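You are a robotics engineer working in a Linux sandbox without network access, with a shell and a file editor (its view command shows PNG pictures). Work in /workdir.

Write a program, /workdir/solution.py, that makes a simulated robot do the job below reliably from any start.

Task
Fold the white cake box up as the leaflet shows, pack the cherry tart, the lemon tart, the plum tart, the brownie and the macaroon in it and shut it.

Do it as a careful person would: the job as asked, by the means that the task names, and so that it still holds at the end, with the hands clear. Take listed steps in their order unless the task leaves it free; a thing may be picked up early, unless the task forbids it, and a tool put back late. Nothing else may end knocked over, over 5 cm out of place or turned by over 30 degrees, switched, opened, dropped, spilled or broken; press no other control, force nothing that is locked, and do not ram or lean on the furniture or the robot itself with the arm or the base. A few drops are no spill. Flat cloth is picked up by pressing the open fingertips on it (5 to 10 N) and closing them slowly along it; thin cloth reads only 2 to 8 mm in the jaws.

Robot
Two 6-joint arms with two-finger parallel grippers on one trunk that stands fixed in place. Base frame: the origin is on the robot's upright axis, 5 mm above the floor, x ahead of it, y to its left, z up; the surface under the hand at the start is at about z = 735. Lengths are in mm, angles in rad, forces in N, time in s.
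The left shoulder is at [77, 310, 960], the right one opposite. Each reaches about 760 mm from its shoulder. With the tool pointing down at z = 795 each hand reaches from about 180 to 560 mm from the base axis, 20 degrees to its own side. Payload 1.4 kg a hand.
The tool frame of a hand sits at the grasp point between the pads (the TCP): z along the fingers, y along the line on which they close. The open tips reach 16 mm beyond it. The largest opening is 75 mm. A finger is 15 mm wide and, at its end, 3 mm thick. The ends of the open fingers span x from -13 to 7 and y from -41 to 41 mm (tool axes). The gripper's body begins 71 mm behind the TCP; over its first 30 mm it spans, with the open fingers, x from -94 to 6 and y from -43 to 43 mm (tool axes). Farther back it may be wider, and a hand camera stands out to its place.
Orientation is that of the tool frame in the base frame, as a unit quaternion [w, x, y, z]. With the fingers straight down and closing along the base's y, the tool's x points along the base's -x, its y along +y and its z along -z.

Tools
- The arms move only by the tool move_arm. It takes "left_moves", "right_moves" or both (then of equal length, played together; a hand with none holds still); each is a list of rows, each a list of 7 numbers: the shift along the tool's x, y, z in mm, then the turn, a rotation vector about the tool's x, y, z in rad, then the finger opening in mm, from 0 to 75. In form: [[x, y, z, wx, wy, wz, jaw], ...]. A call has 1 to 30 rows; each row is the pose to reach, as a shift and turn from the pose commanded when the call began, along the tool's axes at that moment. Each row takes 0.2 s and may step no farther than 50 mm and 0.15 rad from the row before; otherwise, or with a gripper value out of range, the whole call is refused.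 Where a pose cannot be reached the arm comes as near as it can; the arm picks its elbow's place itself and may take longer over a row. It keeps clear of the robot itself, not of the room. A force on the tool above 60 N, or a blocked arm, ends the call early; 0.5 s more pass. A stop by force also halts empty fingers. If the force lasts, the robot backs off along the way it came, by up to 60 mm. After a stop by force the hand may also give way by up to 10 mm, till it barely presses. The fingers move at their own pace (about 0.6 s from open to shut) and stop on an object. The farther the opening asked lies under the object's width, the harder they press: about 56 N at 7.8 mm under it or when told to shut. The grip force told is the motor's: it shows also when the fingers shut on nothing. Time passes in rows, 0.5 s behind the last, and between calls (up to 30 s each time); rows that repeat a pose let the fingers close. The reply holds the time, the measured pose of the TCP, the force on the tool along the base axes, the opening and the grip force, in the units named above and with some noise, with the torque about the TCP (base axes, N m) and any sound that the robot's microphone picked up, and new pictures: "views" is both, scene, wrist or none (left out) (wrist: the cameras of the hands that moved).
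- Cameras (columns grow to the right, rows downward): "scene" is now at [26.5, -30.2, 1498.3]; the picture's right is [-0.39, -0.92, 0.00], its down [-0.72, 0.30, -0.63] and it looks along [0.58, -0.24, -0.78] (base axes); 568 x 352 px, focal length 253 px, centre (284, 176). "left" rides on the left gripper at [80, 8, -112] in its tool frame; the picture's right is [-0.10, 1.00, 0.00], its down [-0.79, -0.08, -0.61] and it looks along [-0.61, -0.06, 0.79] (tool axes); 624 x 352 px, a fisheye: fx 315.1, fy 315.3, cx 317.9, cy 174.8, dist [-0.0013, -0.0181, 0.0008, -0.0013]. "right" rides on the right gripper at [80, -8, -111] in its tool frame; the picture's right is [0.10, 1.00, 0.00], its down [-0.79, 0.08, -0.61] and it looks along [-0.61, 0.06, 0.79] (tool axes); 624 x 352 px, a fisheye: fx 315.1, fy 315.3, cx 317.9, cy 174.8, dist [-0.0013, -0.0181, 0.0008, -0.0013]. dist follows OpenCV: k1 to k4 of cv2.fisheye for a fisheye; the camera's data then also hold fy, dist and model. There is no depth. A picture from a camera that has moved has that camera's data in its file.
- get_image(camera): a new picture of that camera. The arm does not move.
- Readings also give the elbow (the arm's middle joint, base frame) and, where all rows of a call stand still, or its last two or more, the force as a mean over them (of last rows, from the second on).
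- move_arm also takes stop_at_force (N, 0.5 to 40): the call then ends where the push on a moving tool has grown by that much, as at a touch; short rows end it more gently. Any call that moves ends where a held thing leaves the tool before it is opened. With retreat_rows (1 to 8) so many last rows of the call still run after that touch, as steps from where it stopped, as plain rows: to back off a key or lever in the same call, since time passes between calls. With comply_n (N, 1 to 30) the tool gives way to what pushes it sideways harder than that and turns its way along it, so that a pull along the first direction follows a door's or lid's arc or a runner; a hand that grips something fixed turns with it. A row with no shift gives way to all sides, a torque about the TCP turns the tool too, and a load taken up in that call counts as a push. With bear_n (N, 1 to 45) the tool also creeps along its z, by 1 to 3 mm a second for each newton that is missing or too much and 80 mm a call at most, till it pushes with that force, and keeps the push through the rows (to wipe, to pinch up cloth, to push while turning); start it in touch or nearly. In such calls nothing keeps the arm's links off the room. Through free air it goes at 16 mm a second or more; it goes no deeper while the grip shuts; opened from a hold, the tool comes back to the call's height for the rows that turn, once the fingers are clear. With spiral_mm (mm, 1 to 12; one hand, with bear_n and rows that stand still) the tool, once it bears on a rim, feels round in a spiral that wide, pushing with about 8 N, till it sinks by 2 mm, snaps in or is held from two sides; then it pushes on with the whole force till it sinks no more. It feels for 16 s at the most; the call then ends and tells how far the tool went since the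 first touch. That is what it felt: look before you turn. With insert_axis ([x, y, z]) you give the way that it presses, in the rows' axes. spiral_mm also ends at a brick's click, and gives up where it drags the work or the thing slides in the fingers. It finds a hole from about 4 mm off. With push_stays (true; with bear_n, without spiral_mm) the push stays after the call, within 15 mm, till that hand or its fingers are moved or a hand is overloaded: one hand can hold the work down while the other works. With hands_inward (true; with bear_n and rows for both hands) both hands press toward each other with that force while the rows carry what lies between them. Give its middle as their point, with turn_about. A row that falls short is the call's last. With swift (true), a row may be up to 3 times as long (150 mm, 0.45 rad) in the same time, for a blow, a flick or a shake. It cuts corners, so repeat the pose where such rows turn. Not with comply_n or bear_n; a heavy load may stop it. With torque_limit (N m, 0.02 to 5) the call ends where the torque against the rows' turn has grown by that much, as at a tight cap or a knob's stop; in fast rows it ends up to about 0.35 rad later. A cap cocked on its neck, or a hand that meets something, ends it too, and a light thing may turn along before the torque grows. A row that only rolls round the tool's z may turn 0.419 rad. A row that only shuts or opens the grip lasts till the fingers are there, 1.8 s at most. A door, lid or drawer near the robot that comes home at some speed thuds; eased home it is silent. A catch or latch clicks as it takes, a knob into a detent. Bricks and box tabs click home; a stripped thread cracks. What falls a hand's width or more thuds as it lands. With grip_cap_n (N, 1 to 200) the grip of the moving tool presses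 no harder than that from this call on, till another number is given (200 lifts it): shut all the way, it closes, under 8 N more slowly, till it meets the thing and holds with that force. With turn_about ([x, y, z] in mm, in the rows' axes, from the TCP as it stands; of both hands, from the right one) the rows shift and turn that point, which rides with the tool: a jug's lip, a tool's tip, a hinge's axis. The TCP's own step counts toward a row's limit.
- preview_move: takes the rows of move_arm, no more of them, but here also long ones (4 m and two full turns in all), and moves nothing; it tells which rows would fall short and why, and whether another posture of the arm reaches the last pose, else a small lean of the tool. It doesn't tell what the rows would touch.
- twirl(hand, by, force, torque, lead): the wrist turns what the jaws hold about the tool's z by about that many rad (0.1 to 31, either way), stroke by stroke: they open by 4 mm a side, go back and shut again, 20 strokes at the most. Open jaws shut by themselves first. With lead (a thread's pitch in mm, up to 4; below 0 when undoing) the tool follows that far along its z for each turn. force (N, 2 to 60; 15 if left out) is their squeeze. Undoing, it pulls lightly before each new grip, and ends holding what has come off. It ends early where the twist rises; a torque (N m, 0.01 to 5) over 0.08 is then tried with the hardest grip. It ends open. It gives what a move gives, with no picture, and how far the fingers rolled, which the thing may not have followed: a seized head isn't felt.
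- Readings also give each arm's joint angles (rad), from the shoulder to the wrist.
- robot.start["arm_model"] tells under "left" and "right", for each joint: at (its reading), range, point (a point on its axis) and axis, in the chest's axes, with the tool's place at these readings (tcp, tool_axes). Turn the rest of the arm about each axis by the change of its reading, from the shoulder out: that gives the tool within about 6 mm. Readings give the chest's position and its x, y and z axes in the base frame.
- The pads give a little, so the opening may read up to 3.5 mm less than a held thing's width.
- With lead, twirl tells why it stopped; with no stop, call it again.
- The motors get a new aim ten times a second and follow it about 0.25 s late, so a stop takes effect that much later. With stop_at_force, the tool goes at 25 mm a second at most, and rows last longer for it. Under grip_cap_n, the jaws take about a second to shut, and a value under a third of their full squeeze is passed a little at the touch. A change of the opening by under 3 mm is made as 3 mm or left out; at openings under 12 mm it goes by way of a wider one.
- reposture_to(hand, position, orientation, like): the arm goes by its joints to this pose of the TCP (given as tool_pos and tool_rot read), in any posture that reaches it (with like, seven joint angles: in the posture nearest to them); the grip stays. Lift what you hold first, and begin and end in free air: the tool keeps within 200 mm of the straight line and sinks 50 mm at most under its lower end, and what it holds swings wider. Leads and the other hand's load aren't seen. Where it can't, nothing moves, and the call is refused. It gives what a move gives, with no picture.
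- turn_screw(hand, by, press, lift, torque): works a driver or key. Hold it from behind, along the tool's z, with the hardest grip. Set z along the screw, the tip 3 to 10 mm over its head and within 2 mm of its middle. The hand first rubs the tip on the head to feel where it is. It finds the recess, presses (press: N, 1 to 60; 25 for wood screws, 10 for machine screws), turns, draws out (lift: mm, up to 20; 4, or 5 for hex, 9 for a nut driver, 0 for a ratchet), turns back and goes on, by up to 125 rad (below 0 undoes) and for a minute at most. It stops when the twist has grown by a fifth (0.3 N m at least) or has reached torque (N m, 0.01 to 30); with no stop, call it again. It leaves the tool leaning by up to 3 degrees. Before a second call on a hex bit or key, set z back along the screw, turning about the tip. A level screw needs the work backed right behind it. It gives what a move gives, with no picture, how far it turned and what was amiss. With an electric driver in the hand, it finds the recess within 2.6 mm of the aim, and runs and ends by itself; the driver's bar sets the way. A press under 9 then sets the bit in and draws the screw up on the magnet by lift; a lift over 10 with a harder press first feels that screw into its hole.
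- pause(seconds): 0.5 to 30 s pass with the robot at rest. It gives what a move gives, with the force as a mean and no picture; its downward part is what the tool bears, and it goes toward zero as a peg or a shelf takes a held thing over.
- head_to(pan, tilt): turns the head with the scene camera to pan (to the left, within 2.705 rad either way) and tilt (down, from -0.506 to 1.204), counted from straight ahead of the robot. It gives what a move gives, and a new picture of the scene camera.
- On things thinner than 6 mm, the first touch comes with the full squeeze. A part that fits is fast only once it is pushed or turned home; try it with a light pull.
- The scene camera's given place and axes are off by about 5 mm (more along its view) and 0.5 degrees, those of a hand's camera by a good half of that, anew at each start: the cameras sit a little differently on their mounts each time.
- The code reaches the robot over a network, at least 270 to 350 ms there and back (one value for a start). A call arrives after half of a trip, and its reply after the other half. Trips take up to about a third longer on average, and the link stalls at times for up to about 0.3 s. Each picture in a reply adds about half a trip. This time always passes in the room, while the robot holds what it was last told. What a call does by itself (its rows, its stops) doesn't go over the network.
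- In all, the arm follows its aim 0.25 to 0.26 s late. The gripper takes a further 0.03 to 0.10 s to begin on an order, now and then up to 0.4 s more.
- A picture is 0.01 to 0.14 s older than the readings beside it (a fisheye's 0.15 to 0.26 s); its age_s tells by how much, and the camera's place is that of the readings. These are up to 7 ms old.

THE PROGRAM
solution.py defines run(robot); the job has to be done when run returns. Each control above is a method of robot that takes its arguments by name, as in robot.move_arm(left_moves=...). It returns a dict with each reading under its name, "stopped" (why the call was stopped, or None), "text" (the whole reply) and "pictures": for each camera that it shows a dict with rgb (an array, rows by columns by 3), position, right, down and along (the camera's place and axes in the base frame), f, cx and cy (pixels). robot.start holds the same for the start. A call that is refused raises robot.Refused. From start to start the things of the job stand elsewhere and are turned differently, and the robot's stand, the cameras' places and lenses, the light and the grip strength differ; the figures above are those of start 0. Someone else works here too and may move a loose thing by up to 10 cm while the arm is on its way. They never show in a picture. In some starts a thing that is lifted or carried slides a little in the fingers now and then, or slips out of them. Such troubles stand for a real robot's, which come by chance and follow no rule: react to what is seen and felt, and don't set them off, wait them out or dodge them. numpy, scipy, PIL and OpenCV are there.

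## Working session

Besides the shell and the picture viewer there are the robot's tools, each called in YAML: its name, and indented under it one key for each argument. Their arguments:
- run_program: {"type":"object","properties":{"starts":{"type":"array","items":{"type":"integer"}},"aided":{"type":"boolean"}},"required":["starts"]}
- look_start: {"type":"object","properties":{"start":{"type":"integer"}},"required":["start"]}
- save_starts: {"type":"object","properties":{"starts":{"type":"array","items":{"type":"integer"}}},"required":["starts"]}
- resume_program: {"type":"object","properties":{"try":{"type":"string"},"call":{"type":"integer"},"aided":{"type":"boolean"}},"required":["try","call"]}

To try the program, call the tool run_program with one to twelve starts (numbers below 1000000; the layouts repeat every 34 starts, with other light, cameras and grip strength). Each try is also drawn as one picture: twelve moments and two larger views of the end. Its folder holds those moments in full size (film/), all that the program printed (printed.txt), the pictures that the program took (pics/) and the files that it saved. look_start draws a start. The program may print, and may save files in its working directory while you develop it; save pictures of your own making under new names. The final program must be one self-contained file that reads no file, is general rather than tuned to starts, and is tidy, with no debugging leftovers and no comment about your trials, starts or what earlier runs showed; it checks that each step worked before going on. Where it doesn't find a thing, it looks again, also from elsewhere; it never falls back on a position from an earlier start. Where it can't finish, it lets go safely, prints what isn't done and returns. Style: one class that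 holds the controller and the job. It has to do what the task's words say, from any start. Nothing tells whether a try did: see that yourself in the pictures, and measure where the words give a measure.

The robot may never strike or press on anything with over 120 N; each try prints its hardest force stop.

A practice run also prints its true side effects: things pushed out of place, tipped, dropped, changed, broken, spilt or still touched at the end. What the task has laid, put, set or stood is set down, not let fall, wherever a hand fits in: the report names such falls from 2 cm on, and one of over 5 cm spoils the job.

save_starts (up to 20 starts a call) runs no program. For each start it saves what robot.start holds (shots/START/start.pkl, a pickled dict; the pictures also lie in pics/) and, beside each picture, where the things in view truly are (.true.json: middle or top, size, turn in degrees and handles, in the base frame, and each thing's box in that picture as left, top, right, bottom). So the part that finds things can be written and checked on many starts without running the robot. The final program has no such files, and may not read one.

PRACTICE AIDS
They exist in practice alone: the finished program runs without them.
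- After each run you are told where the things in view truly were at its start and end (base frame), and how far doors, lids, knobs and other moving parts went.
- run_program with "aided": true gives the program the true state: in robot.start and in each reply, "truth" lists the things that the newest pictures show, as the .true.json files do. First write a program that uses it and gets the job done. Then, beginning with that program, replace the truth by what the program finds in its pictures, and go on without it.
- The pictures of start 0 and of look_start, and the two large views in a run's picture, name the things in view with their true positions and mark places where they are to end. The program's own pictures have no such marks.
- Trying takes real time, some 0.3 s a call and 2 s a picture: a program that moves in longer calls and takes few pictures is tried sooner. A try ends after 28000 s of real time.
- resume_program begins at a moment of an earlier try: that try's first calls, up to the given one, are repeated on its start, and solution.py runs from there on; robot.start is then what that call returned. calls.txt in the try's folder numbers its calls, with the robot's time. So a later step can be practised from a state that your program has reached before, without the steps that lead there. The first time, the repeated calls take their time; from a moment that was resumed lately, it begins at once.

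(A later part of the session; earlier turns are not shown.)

View /tmp/a.png

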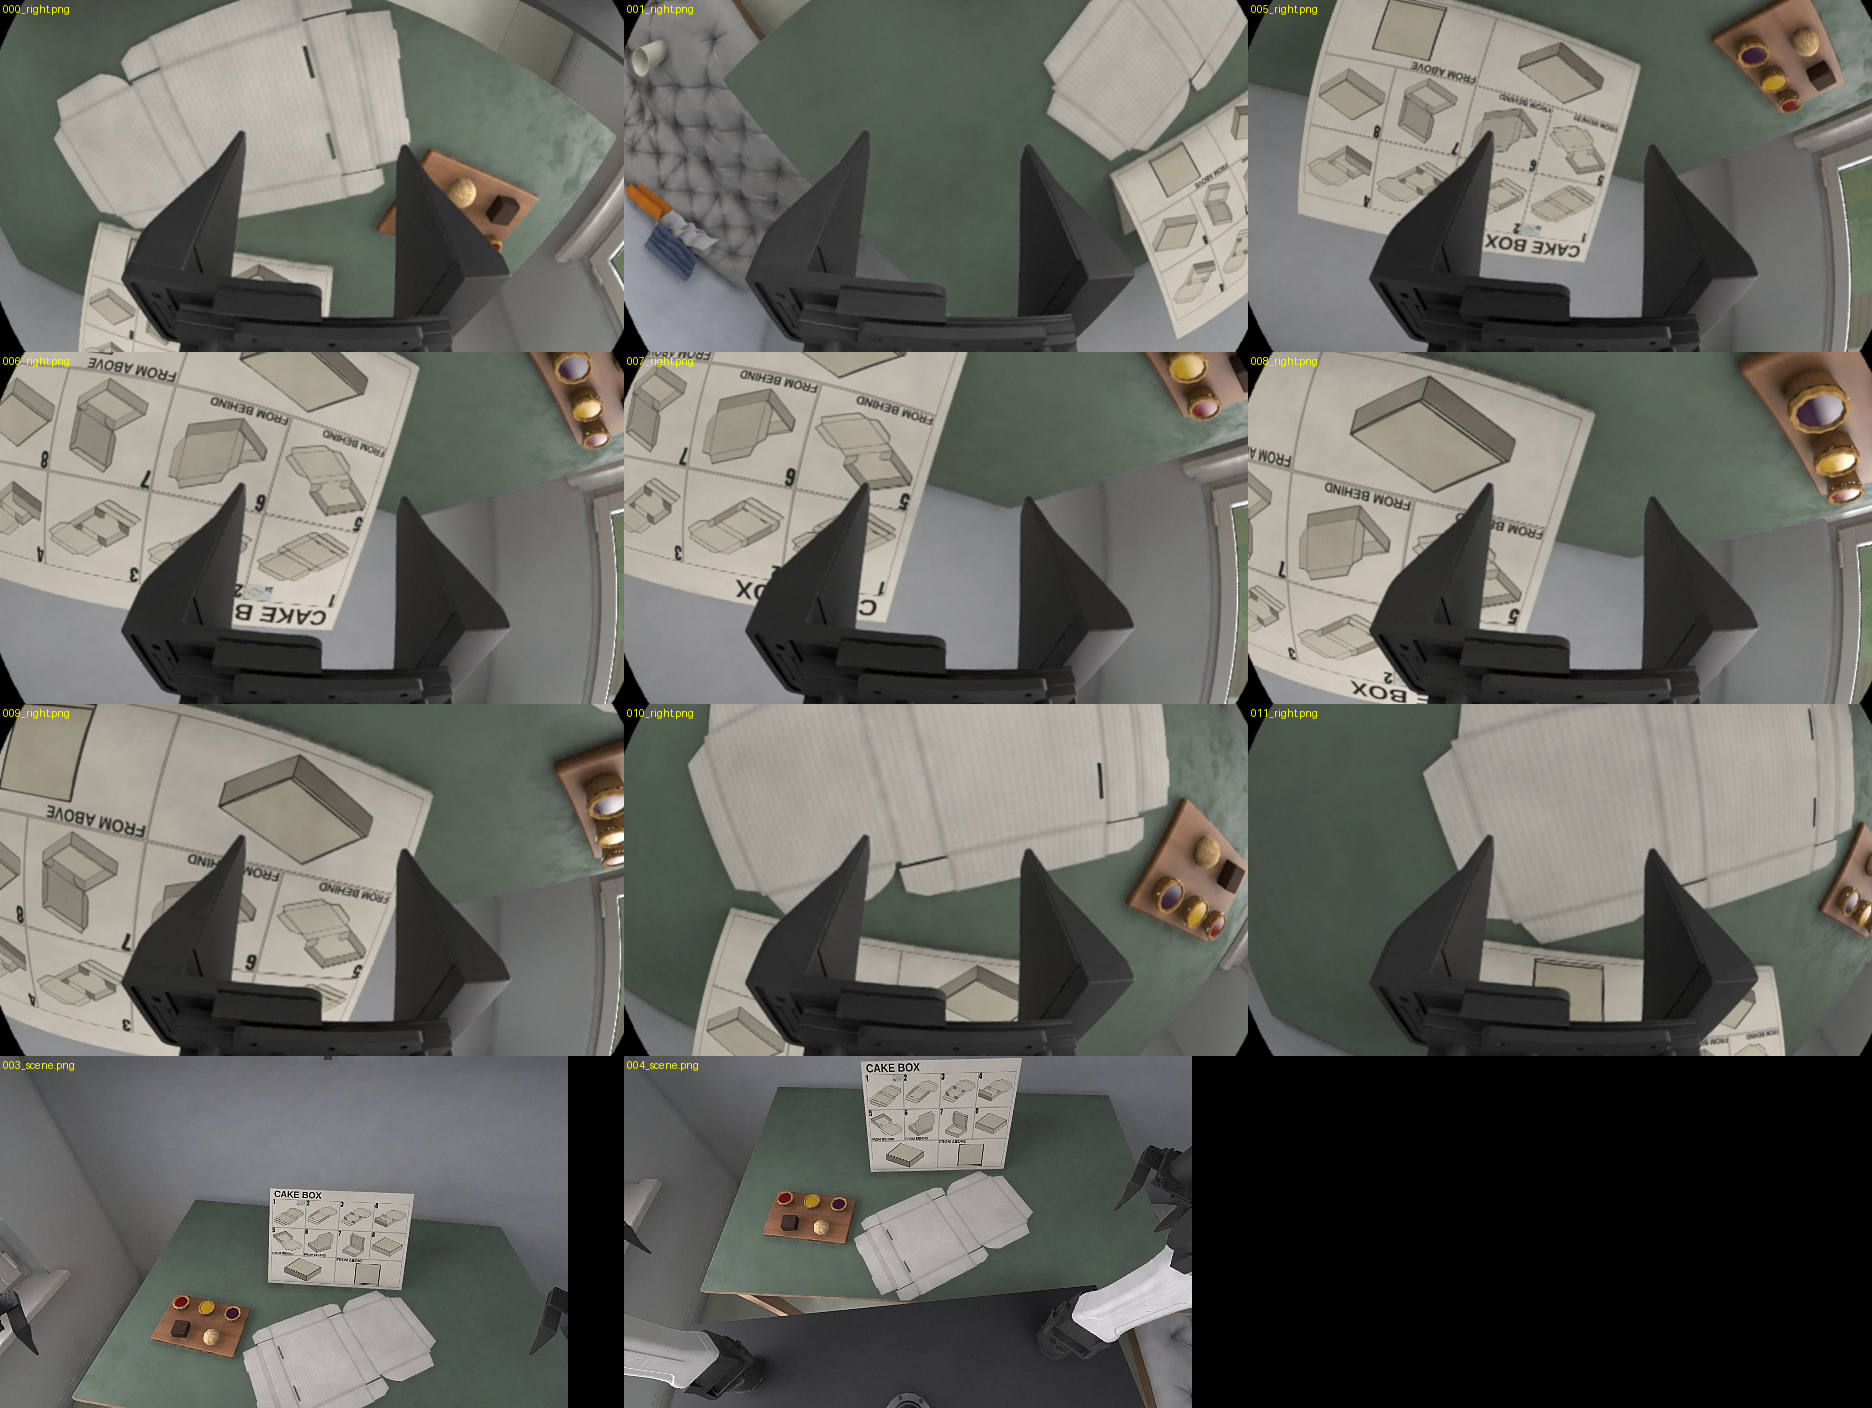

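View /workdir/runs/003_start2/film.png

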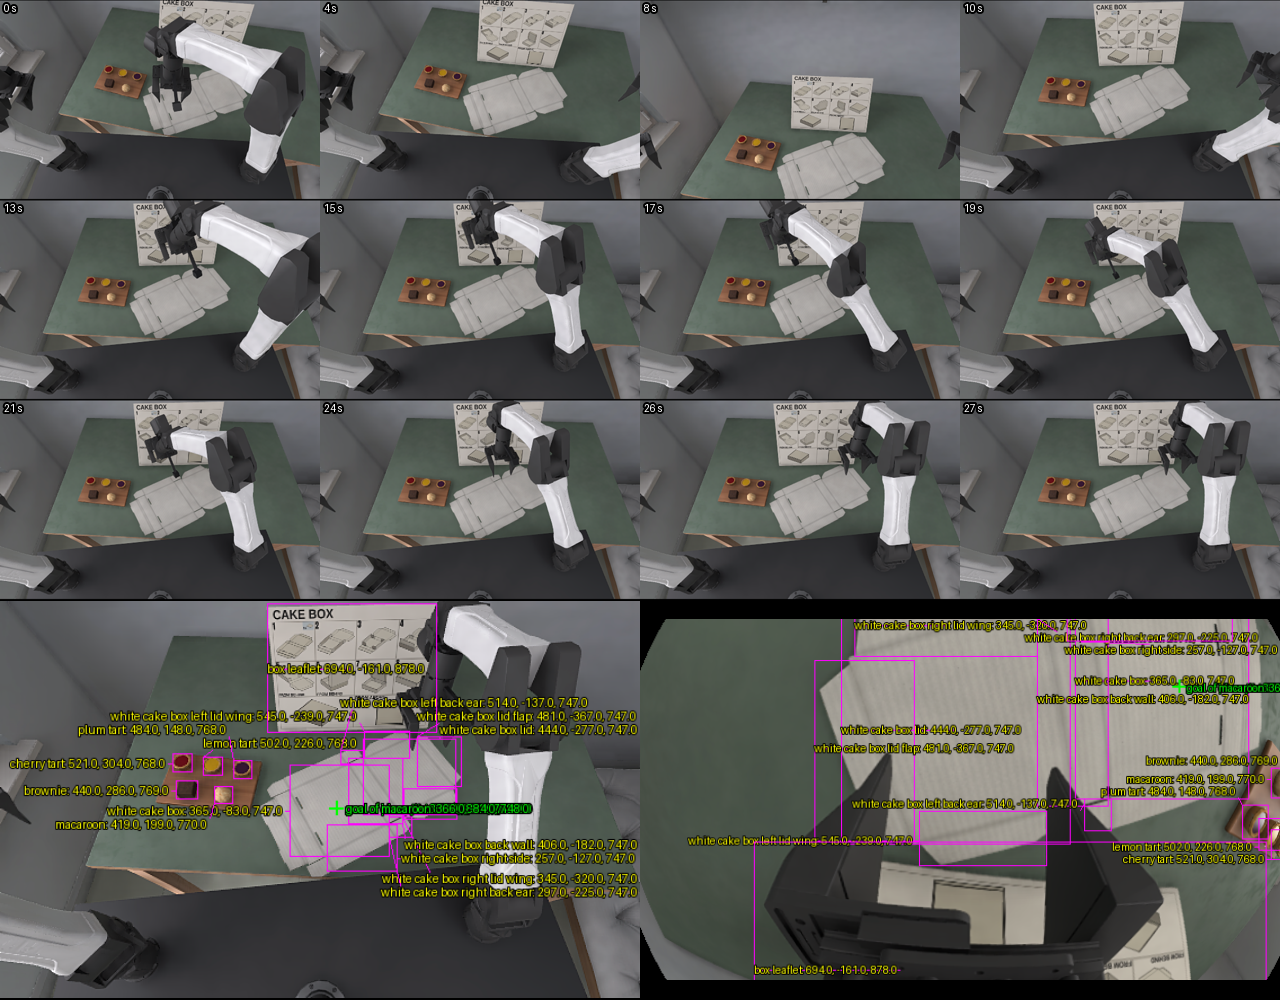

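```bash
cd /workdir; python3 - <<'E'
import pickle
L=pickle.load(open('runs/003_start2/log.pkl','rb'))
seen={}
for tag,r in L:
    for t in r.get('truth',[]): seen[t['name']]=t
for n,t in seen.items():
    if 'lid' in n or 'leaf' in n or 'box' not in n: print(t)
print(L[-1][1].keys())
E
cat dev/base0.py > solution.py; cat >> solution.py <<'E'
def run(robot):
    b=B(robot)
    b.go('left',[250,480,1000],rz(45)@DOWN)
    for z in (1010,930):
        for y in (-10,-110,-210,-300):
            b.go('right',[630 if z>950 else 610,y,z],ry(-50)@DOWN,views='wrist',hold=3)
    b.go('right',[480,-160,980],ry(-50)@DOWN,views='wrist',hold=3)
    for p in ([400,0,830],[330,-30,830],[440,-110,830],[340,-150,830],[500,-220,830],[380,-280,830],[500,-330,830],[420,-380,830]):
        b.go('right',[p[0],p[1],p[2]],rz(22)@ry(10)@DOWN,views='wrist',hold=3)
    for p in ([380,0,900],[430,-150,900],[490,-300,900]):
        b.go('right',[p[0],p[1],p[2]],rz(22)@ry(5)@DOWN,views='wrist',hold=3)
    b.go('right',[250,-480,1000],rz(-45)@DOWN,views='both',jaw=0,hold=3)
    b.save()
E
```

```text
{'name': 'cherry tart', 'centre': [521.0, 304.0, 768.0], 'size': [46.0, 46.0, 22.0], 'yaw': 77.0, 'tilt': 0, 'foot_top_z': [757.0, 779.0]}
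{'name': 'lemon tart', 'centre': [502.0, 226.0, 768.0], 'size': [46.0, 46.0, 22.0], 'yaw': 114.0, 'tilt': 0, 'foot_top_z': [757.0, 779.0]}
{'name': 'plum tart', 'centre': [484.0, 148.0, 768.0], 'size': [46.0, 46.0, 22.0], 'yaw': 151.0, 'tilt': 0, 'foot_top_z': [757.0, 779.0]}
{'name': 'brownie', 'centre': [440.0, 286.0, 769.0], 'size': [40.0, 40.0, 24.0], 'yaw': 85.0, 'tilt': 0, 'foot_top_z': [757.0, 781.0]}
{'name': 'macaroon', 'centre': [419.0, 199.0, 770.0], 'size': [42.0, 42.0, 25.0], 'yaw': 77.0, 'tilt': 0, 'foot_top_z': [757.0, 782.0]}
{'name': 'white cake box right lid wing', 'centre': [345.0, -320.0, 747.0], 'handles': [[340.0, -331.0, 747.0]], 'moves': 'turns', 'axis': [-0.38, 0.93, 0.0], 'pivot': [359.0, -311.0, 747.0], 'now': 0.0, 'shut_open': [90.0, 0.0]}
{'name': 'white cake box lid flap', 'centre': [481.0, -367.0, 747.0], 'handles': [[484.0, -375.0, 747.0]], 'moves': 'turns', 'axis': [-0.93, -0.38, 0.0], 'pivot': [475.0, -352.0, 747.0], 'now': 0.0, 'shut_open': [90.0, 0.0]}
{'name': 'white cake box lid', 'centre': [444.0, -277.0, 747.0], 'moves': 'turns', 'axis': [-0.93, -0.38, 0.0], 'pivot': [413.0, -201.0, 747.0], 'now': 0.0, 'shut_open': [90.0, 0.0]}
{'name': 'cooling board', 'centre': [466.0, 234.0, 751.0], 'size': [150.0, 240.0, 12.0], 'yaw': 167.0, 'tilt': 0, 'foot_top_z': [745.0, 757.0]}
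{'name': 'box leaflet', 'centre': [694.0, -161.0, 878.0], 'size': [420.0, 193.0, 265.0], 'yaw': -94.0, 'tilt': 0, 'foot_top_z': [745.0, 1011.0]}
{'name': 'white cake box left lid wing', 'centre': [545.0, -239.0, 747.0], 'handles': [[557.0, -243.0, 747.0]], 'moves': 'turns', 'axis': [0.38, -0.93, 0.0], 'pivot': [529.0, -242.0, 747.0], 'now': 0.0, 'shut_open': [90.0, 0.0]}
dict_keys(['stopped', 'text', 't', 'left_tool_pos', 'left_tool_rot', 'left_ft_force', 'left_moment', 'left_gripper_width', 'left_grasp_force', 'left_joint angles', 'left_elbow', 'right_tool_pos', 'right_tool_rot', 'right_ft_force', 'right_moment', 'right_gripper_width', 'right_grasp_force', 'right_joint angles', 'right_elbow', "right joints allow a turn about the tool's z of", 'chest position', 'chest axes', 'head pan, tilt', 'truth', 'pictures'])
```

run_program:
  starts: [2]
  aided: true

```text
start 2: the program ran to its end; ended at 58 s after 22 calls; force stops 0; side effects: none; picture: runs/004_start2/film.png
truly, at the start (base frame, mm): white cake box middle [365.0, -83.0, 747.0], turned -158.0 degrees; cherry tart middle [521.0, 304.0, 768.0], turned 77.0 degrees; white cake box inside top [366.0, -84.0, 748.0], turned -158.0 degrees; lemon tart middle [502.0, 226.0, 768.0], turned 114.0 degrees; plum tart middle [484.0, 148.0, 768.0], turned 151.0 degrees; brownie middle [440.0, 286.0, 769.0], turned 85.0 degrees; macaroon middle [419.0, 199.0, 770.0], turned 77.0 degrees; white cake box right front ear middle [216.0, -26.0, 747.0], turned to 0.0 degrees (shut 90.0, open 0.0); white cake box front wall middle [325.0, 17.0, 747.0], turned to -0.0 degrees (shut 90.0, open 0.0); white cake box wall top middle [316.0, 39.0, 747.0], turned to -0.0 degrees (shut 90.0, open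 0.0); white cake box inner wall middle [307.0, 61.0, 747.0], turned to 0.0 degrees (shut 90.0, open 0.0); white cake box right side middle [257.0, -127.0, 747.0], turned to 0.0 degrees (shut 90.0, open 0.0); white cake box left front ear middle [433.0, 62.0, 747.0], turned to 0.0 degrees (shut 90.0, open 0.0); white cake box left side middle [474.0, -39.0, 747.0], turned to 0.0 degrees (shut 90.0, open 0.0); white cake box right back ear middle [297.0, -225.0, 747.0], turned to 0.0 degrees (shut 90.0, open 0.0); white cake box back wall middle [406.0, -182.0, 747.0], turned to -0.0 degrees (shut 90.0, open 0.0)
truly, at the end (base frame, mm): white cake box middle [365.0, -83.0, 747.0], turned -158.0 degrees; cherry tart middle [521.0, 304.0, 768.0], turned 77.0 degrees; white cake box inside top [366.0, -84.0, 748.0], turned -158.0 degrees; lemon tart middle [502.0, 226.0, 768.0], turned 114.0 degrees; plum tart middle [484.0, 148.0, 768.0], turned 151.0 degrees; brownie middle [440.0, 286.0, 769.0], turned 85.0 degrees; macaroon middle [419.0, 199.0, 770.0], turned 77.0 degrees; white cake box right lid wing middle [345.0, -320.0, 747.0], turned to 0.0 degrees (shut 90.0, open 0.0); white cake box right back ear middle [297.0, -225.0, 747.0], turned to 0.0 degrees (shut 90.0, open 0.0); white cake box lid flap middle [481.0, -367.0, 747.0], turned to 0.0 degrees (shut 90.0, open 0.0); white cake box lid middle [444.0, -277.0, 747.0], turned to 0.0 degrees (shut 90.0, open 0.0); white cake box back wall middle [406.0, -182.0, 747.0], turned to -0.0 degrees (shut 90.0, open 0.0); white cake box right side middle [257.0, -127.0, 747.0], turned to 0.0 degrees (shut 90.0, open 0.0); white cake box left lid wing middle [545.0, -239.0, 747.0], turned to 0.0 degrees (shut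 90.0, open 0.0); cooling board middle [466.0, 234.0, 751.0], turned 167.0 degrees; white cake box left back ear middle [514.0, -137.0, 747.0], turned to 0.0 degrees (shut 90.0, open 0.0)
truly, parts that move: white cake box right front ear turns from 90 (shut) to 0 (open) degrees: 0 at the start, 0 to 0 on the way, 0 at the end; white cake box front wall turns from 90 (shut) to 0 (open) degrees: -0 at the start, -0 to -0 on the way, -0 at the end; white cake box wall top turns from 90 (shut) to 0 (open) degrees: -0 at the start, -0 to -0 on the way, -0 at the end; white cake box inner wall turns from 90 (shut) to 0 (open) degrees: 0 at the start, 0 to 0 on the way, 0 at the end; white cake box right side turns from 90 (shut) to 0 (open) degrees: 0 at the start, 0 to 0 on the way, 0 at the end; white cake box left front ear turns from 90 (shut) to 0 (open) degrees: 0 at the start, 0 to 0 on the way, 0 at the end; white cake box left side turns from 90 (shut) to 0 (open) degrees: 0 at the start, 0 to 0 on the way, 0 at the end; white cake box right back ear turns from 90 (shut) to 0 (open) degrees: 0 at the start, 0 to 0 on the way, 0 at the end
 t=2.1 left cmd [ 250.  480. 1000.] err [-1.8  0.9 -0.8] [-0.   0.1  0. ] F [-2.7, -2.3, -2.3] w 74.9 None
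 t=5.0 right cmd [ 630.  -10. 1010.] err [-79.4   0.1 -13.9] [ 0.4 11.1  0.2] F [-0.2, 0.1, -1.6] w 74.9 None
 t=7.3 right cmd [ 630. -110. 1010.] err [-76.6  -2.1 -13.1] [-0.  10.7 -0.3] F [5.5, 3.1, 1.9] w 74.9 None
 t=9.6 right cmd [ 630. -210. 1010.] err [-77.5  -3.1 -18.5] [-0.1 11.4 -0.3] F [5.5, 2.4, 1.7] w 74.9 None
 t=11.9 right cmd [ 630. -300. 1010.] err [-75.8  -2.9 -18. ] [ 0.  11.5 -0.4] F [4.8, -0.7, 0.5] w 74.9 None
 t=15.3 right cmd [610. -10. 930.] err [-92.9  -2.   -1.9] [ 0.6 10.2  0.5] F [-4.4, -3.9, -0.3] w 74.9 None
 t=17.6 right cmd [ 610. -110.  930.] err [-90.6  -2.7 -10.2] [-0.2 11.  -0.4] F [3.8, 1.9, 0.6] w 74.9 None
 t=19.9 right cmd [ 610. -210.  930.] err [-91.3  -2.3 -11. ] [-0.1 11.4 -0.3] F [3.6, 1.1, 0.2] w 74.9 None
 t=22.1 right cmd [ 610. -300.  930.] err [-91.3  -2.3 -11.9] [ 0.  11.3 -0.4] F [3.7, 0.1, 0.1] w 74.9 None
 t=25.0 right cmd [ 480. -160.  980.] err [-81.2  -2.8   9.2] [-0.2 11.5  0.4] F [0.9, -0.9, -2.2] w 74.9 None
 t=28.7 right cmd [400.   0. 830.] err [-104.1   -3.5   36.7] [ 0.5  9.8 -0.1] F [-4.2, -3.4, 1.0] w 74.9 None
 t=31.0 right cmd [330. -30. 830.] err [-103.1   -4.3   44.5] [-0.5 10.8  0.4] F [3.0, 3.1, 0.4] w 74.9 None
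 t=33.5 right cmd [ 440. -110.  830.] err [-107.3   -0.7   28.9] [ 0.8 10.1 -0.1] F [-5.0, -2.1, 0.3] w 74.9 None
 t=35.9 right cmd [ 340. -150.  830.] err [-103.7   -4.2   43.6] [-0.3 11.1  0.3] F [4.0, 1.4, -0.8] w 74.9 None
 t=38.7 right cmd [ 500. -220.  830.] err [-107.1    0.6   17.7] [ 0.7 10.  -0. ] F [-5.7, -1.5, 1.1] w 74.9 None
 t=41.1 right cmd [ 380. -280.  830.] err [-107.1   -1.    36.7] [ 0.3 11.6  0. ] F [3.0, 1.3, -1.3] w 74.9 None
 t=43.7 right cmd [ 500. -330.  830.] err [-108.4   -1.1   18.3] [ 0.5  9.8 -0. ] F [-4.3, 0.4, 0.1] w 74.9 None
 t=46.0 right cmd [ 420. -380.  830.] err [-107.    -0.2   27.2] [ 0.6 11.2 -0. ] F [3.6, 0.1, -1.1] w 74.9 None
 t=49.5 right cmd [380.   0. 900.] err [-91.2 -22.   34.3] [0.6 9.9 0.6] F [-4.5, -2.7, -1.7] w 74.9 None
 t=52.2 right cmd [ 430. -150.  900.] err [-95.4 -18.   19.9] [ 0.1 11.4 -0.2] F [4.1, 2.1, 0.8] w 74.9 None
 t=54.8 right cmd [ 490. -300.  900.] err [-93.9 -19.2  11.8] [ 0.7 10.  -0.2] F [-5.1, -0.4, -1.9] w 74.9 None
 t=57.1 right cmd [ 250. -480. 1000.] err [ 23.2  55.6 -11.4] [ 3.4 12.2 28.8] F [-0.2, 0.4, -1.0] w 0.0 None
```

```bash
cd /workdir; python3 - <<'E'
import pickle
L=pickle.load(open('runs/004_start2/log.pkl','rb'))
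print(L[2][1]['text']); print(L[-1][1]['text'])
E
python3 dev/mont.py /tmp/a.png 3 1 runs/004_start2/pics/00[2-9]*right.png runs/004_start2/pics/010*right.png;python3 dev/mont.py /tmp/b.png 3 1 runs/004_start2/pics/01[1-9]*right.png runs/004_start2/pics/02*right.png
```

```text
t: 5.0
left_tool_pos: [248.2, 481.1, 999.2]
left_tool_rot: [0.0, -0.383, 0.924, 0.001]
left_ft_force: [-2.0, -1.9, -2.0]
left_moment: [0.05, 0.0, -0.02]
left_gripper_width: 74.9
left_grasp_force: 0.1
left_joint angles: [-0.768, 0.127, 0.0, 1.613, 1.401, 1.573, 0.017]
left_elbow: [99.0, 336.9, 1221.9]
right_tool_pos: [550.6, -9.9, 996.1]
right_tool_rot: [0.333, 0.0, 0.943, 0.004]
right_ft_force: [-0.2, 0.1, -1.6]
right_moment: [0.07, 0.02, 0.02]
right_gripper_width: 74.9
right_grasp_force: 0.1
right_joint angles: [0.602, 1.023, 0.0, 0.307, 1.222, 1.927, 0.492]
right_elbow: [262.0, -160.9, 1098.1]
right hand out of reach, approached as far as the arm can: row 9 (row 9: the arm can't take that pose from this posture; short by 13.0 mm and 0.035 rad)
right joints allow a turn about the tool's z of: [1.571, 0.0]
chest position: [0.1, 0.2, 960.0]
chest axes: [[1.0, 0.0, 0.0], [0.0, 1.0, 0.0], [0.0, 0.0, 1.0]]
head pan, tilt: [0.054, 1.117]
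t: 57.1
left_tool_pos: [248.2, 481.0, 999.2]
left_tool_rot: [0.0, -0.383, 0.924, 0.001]
left_ft_force: [-2.9, -1.1, -1.6]
left_moment: [0.02, 0.0, -0.05]
left_gripper_width: 74.9
left_grasp_force: 0.1
left_joint angles: [-0.768, 0.127, 0.0, 1.613, 1.401, 1.573, 0.017]
left_elbow: [99.0, 336.9, 1221.9]
right_tool_pos: [273.2, -424.4, 988.6]
right_tool_rot: [-0.108, 0.139, 0.984, -0.013]
right_ft_force: [-0.2, 0.4, -1.0]
right_moment: [0.03, -0.1, 0.03]
right_gripper_width: 0.0
right_grasp_force: 45.2
right_joint angles: [-0.442, 0.244, 0.0, 1.574, 1.524, 1.66, -0.154]
right_elbow: [136.0, -336.0, 1216.2]
right hand out of reach, approached as far as the arm can: row 6 (row 6: joint 4 at its end (1 is at the shoulder); short by 8.0 mm and 0.035 rad)
right joints allow a turn about the tool's z of: [1.571, -1.571]
chest position: [0.1, 0.2, 960.0]
chest axes: [[1.0, -0.0001, 0.0], [0.0001, 1.0, 0.0], [0.0, 0.0, 1.0]]
head pan, tilt: [0.054, 1.117]
```

View /tmp/a.png

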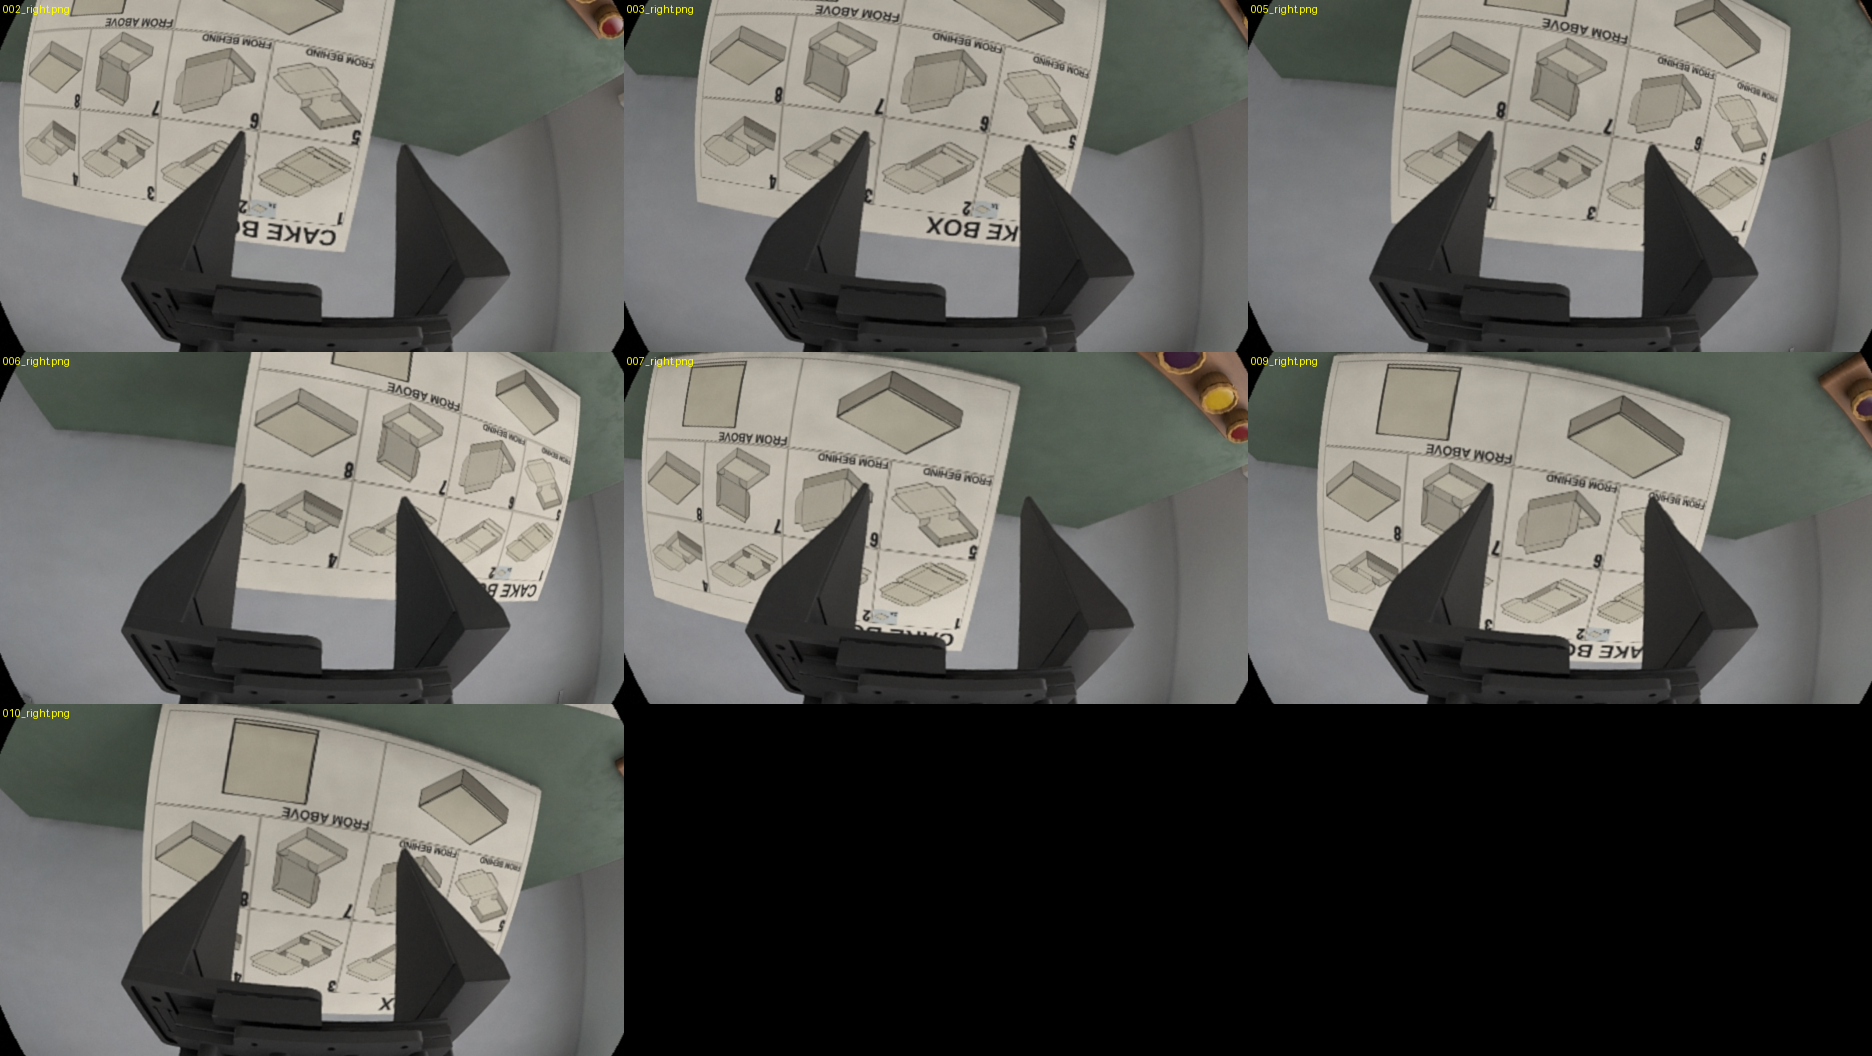

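View /tmp/b.png

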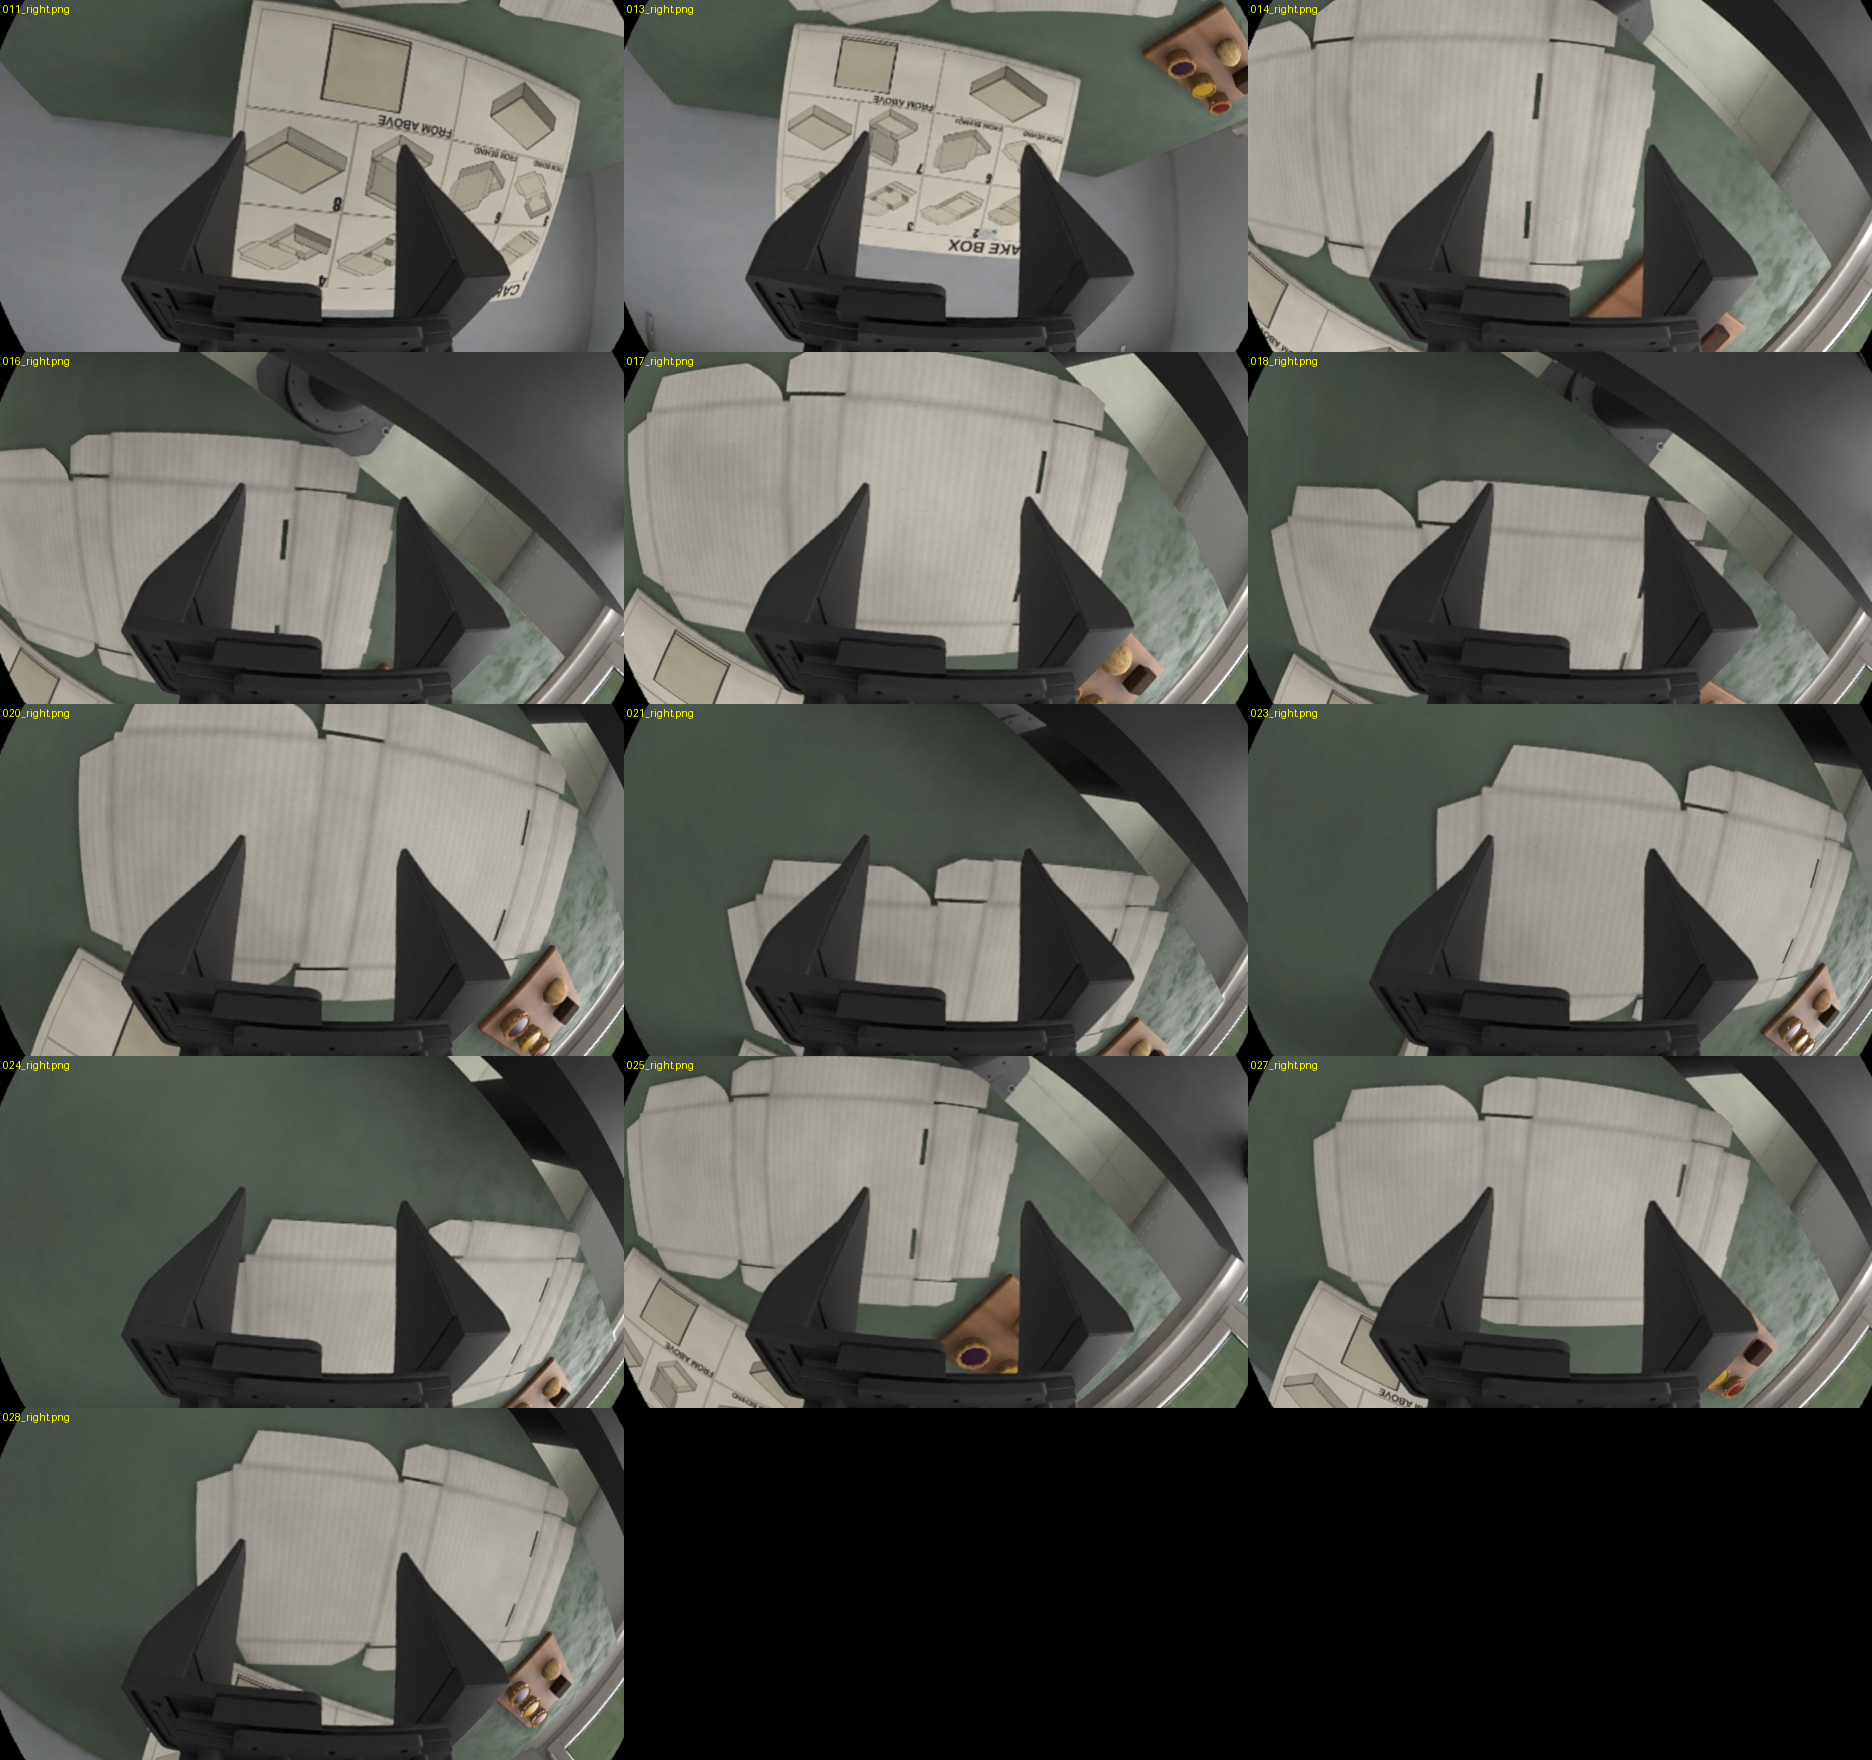

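```bash
cd /workdir; cat > dev/cam.py <<'E'
import numpy as np, json, cv2
from PIL import Image
def loadpic(path):
    d=json.load(open(path.replace('.png','.json'))); d={k:(np.array(v) if isinstance(v,list) else v) for k,v in d.items()}
    d['rgb']=np.array(Image.open(path).convert('RGB')); return d
def proj(c,P):
    P=np.asarray(P,float)-c['position']
    x,y,z=P@c['right'],P@c['down'],P@c['along']
    if c.get('model')=='fisheye':
        r=np.hypot(x,y)+1e-9; th=np.arctan2(r,z); k=c['dist']
        td=th*(1+k[0]*th**2+k[1]*th**4+k[2]*th**6+k[3]*th**8)
        return np.stack([c['cx']+c['f']*td*x/r,c['cy']+c['fy']*td*y/r],-1)
    return np.stack([c['cx']+c['f']*x/z,c['cy']+c['f']*y/z],-1)
def rect(c,o,ex,ey,xr,yr,s):
    X,Y=np.meshgrid(np.arange(xr[0],xr[1],s),np.arange(yr[0],yr[1],s))
    uv=proj(c,np.array(o)+X[...,None]*ex+Y[...,None]*ey).astype(np.float32)
    return cv2.remap(c['rgb'],uv[...,0],uv[...,1],cv2.INTER_CUBIC)
E
python3 - <<'E'
import sys; sys.path.insert(0,'dev')
from cam import *
cells=[('003_start2/pics/006',(305,205)),('004_start2/pics/003',(305,170)),('003_start2/pics/006',(95,170)),('004_start2/pics/006',(295,165)),
('003_start2/pics/007',(240,95)),('003_start2/pics/007',(125,70)),('004_start2/pics/005',(320,75)),('004_start2/pics/006',(305,72))]
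W=Image.new('RGB',(1800,900))
for i,(f,(u,v)) in enumerate(cells):
    im=Image.open(f'runs/{f}_right.png').convert('RGB').crop((u-65,v-65,u+65,v+65)).rotate(180).resize((450,450),Image.LANCZOS)
    W.paste(im,(450*(i%4),450*(i//4)))
W.save('/tmp/a.png')
a=np.radians(-158);ex=np.array([np.cos(a),np.sin(a),0]);ey=np.array([-np.sin(a),np.cos(a),0])
ims=[]
for f in ['014','017','020','028']:
    c=loadpic(f'runs/004_start2/pics/{f}_right.png')
    ims.append(rect(c,[365,-83,748],ey,ex,(-200,350),(-170,170),0.6))
Image.fromarray(np.vstack([np.hstack(ims[:2]),np.hstack(ims[2:])])).save('/tmp/b.png')
E
```

```text
(no output)
```

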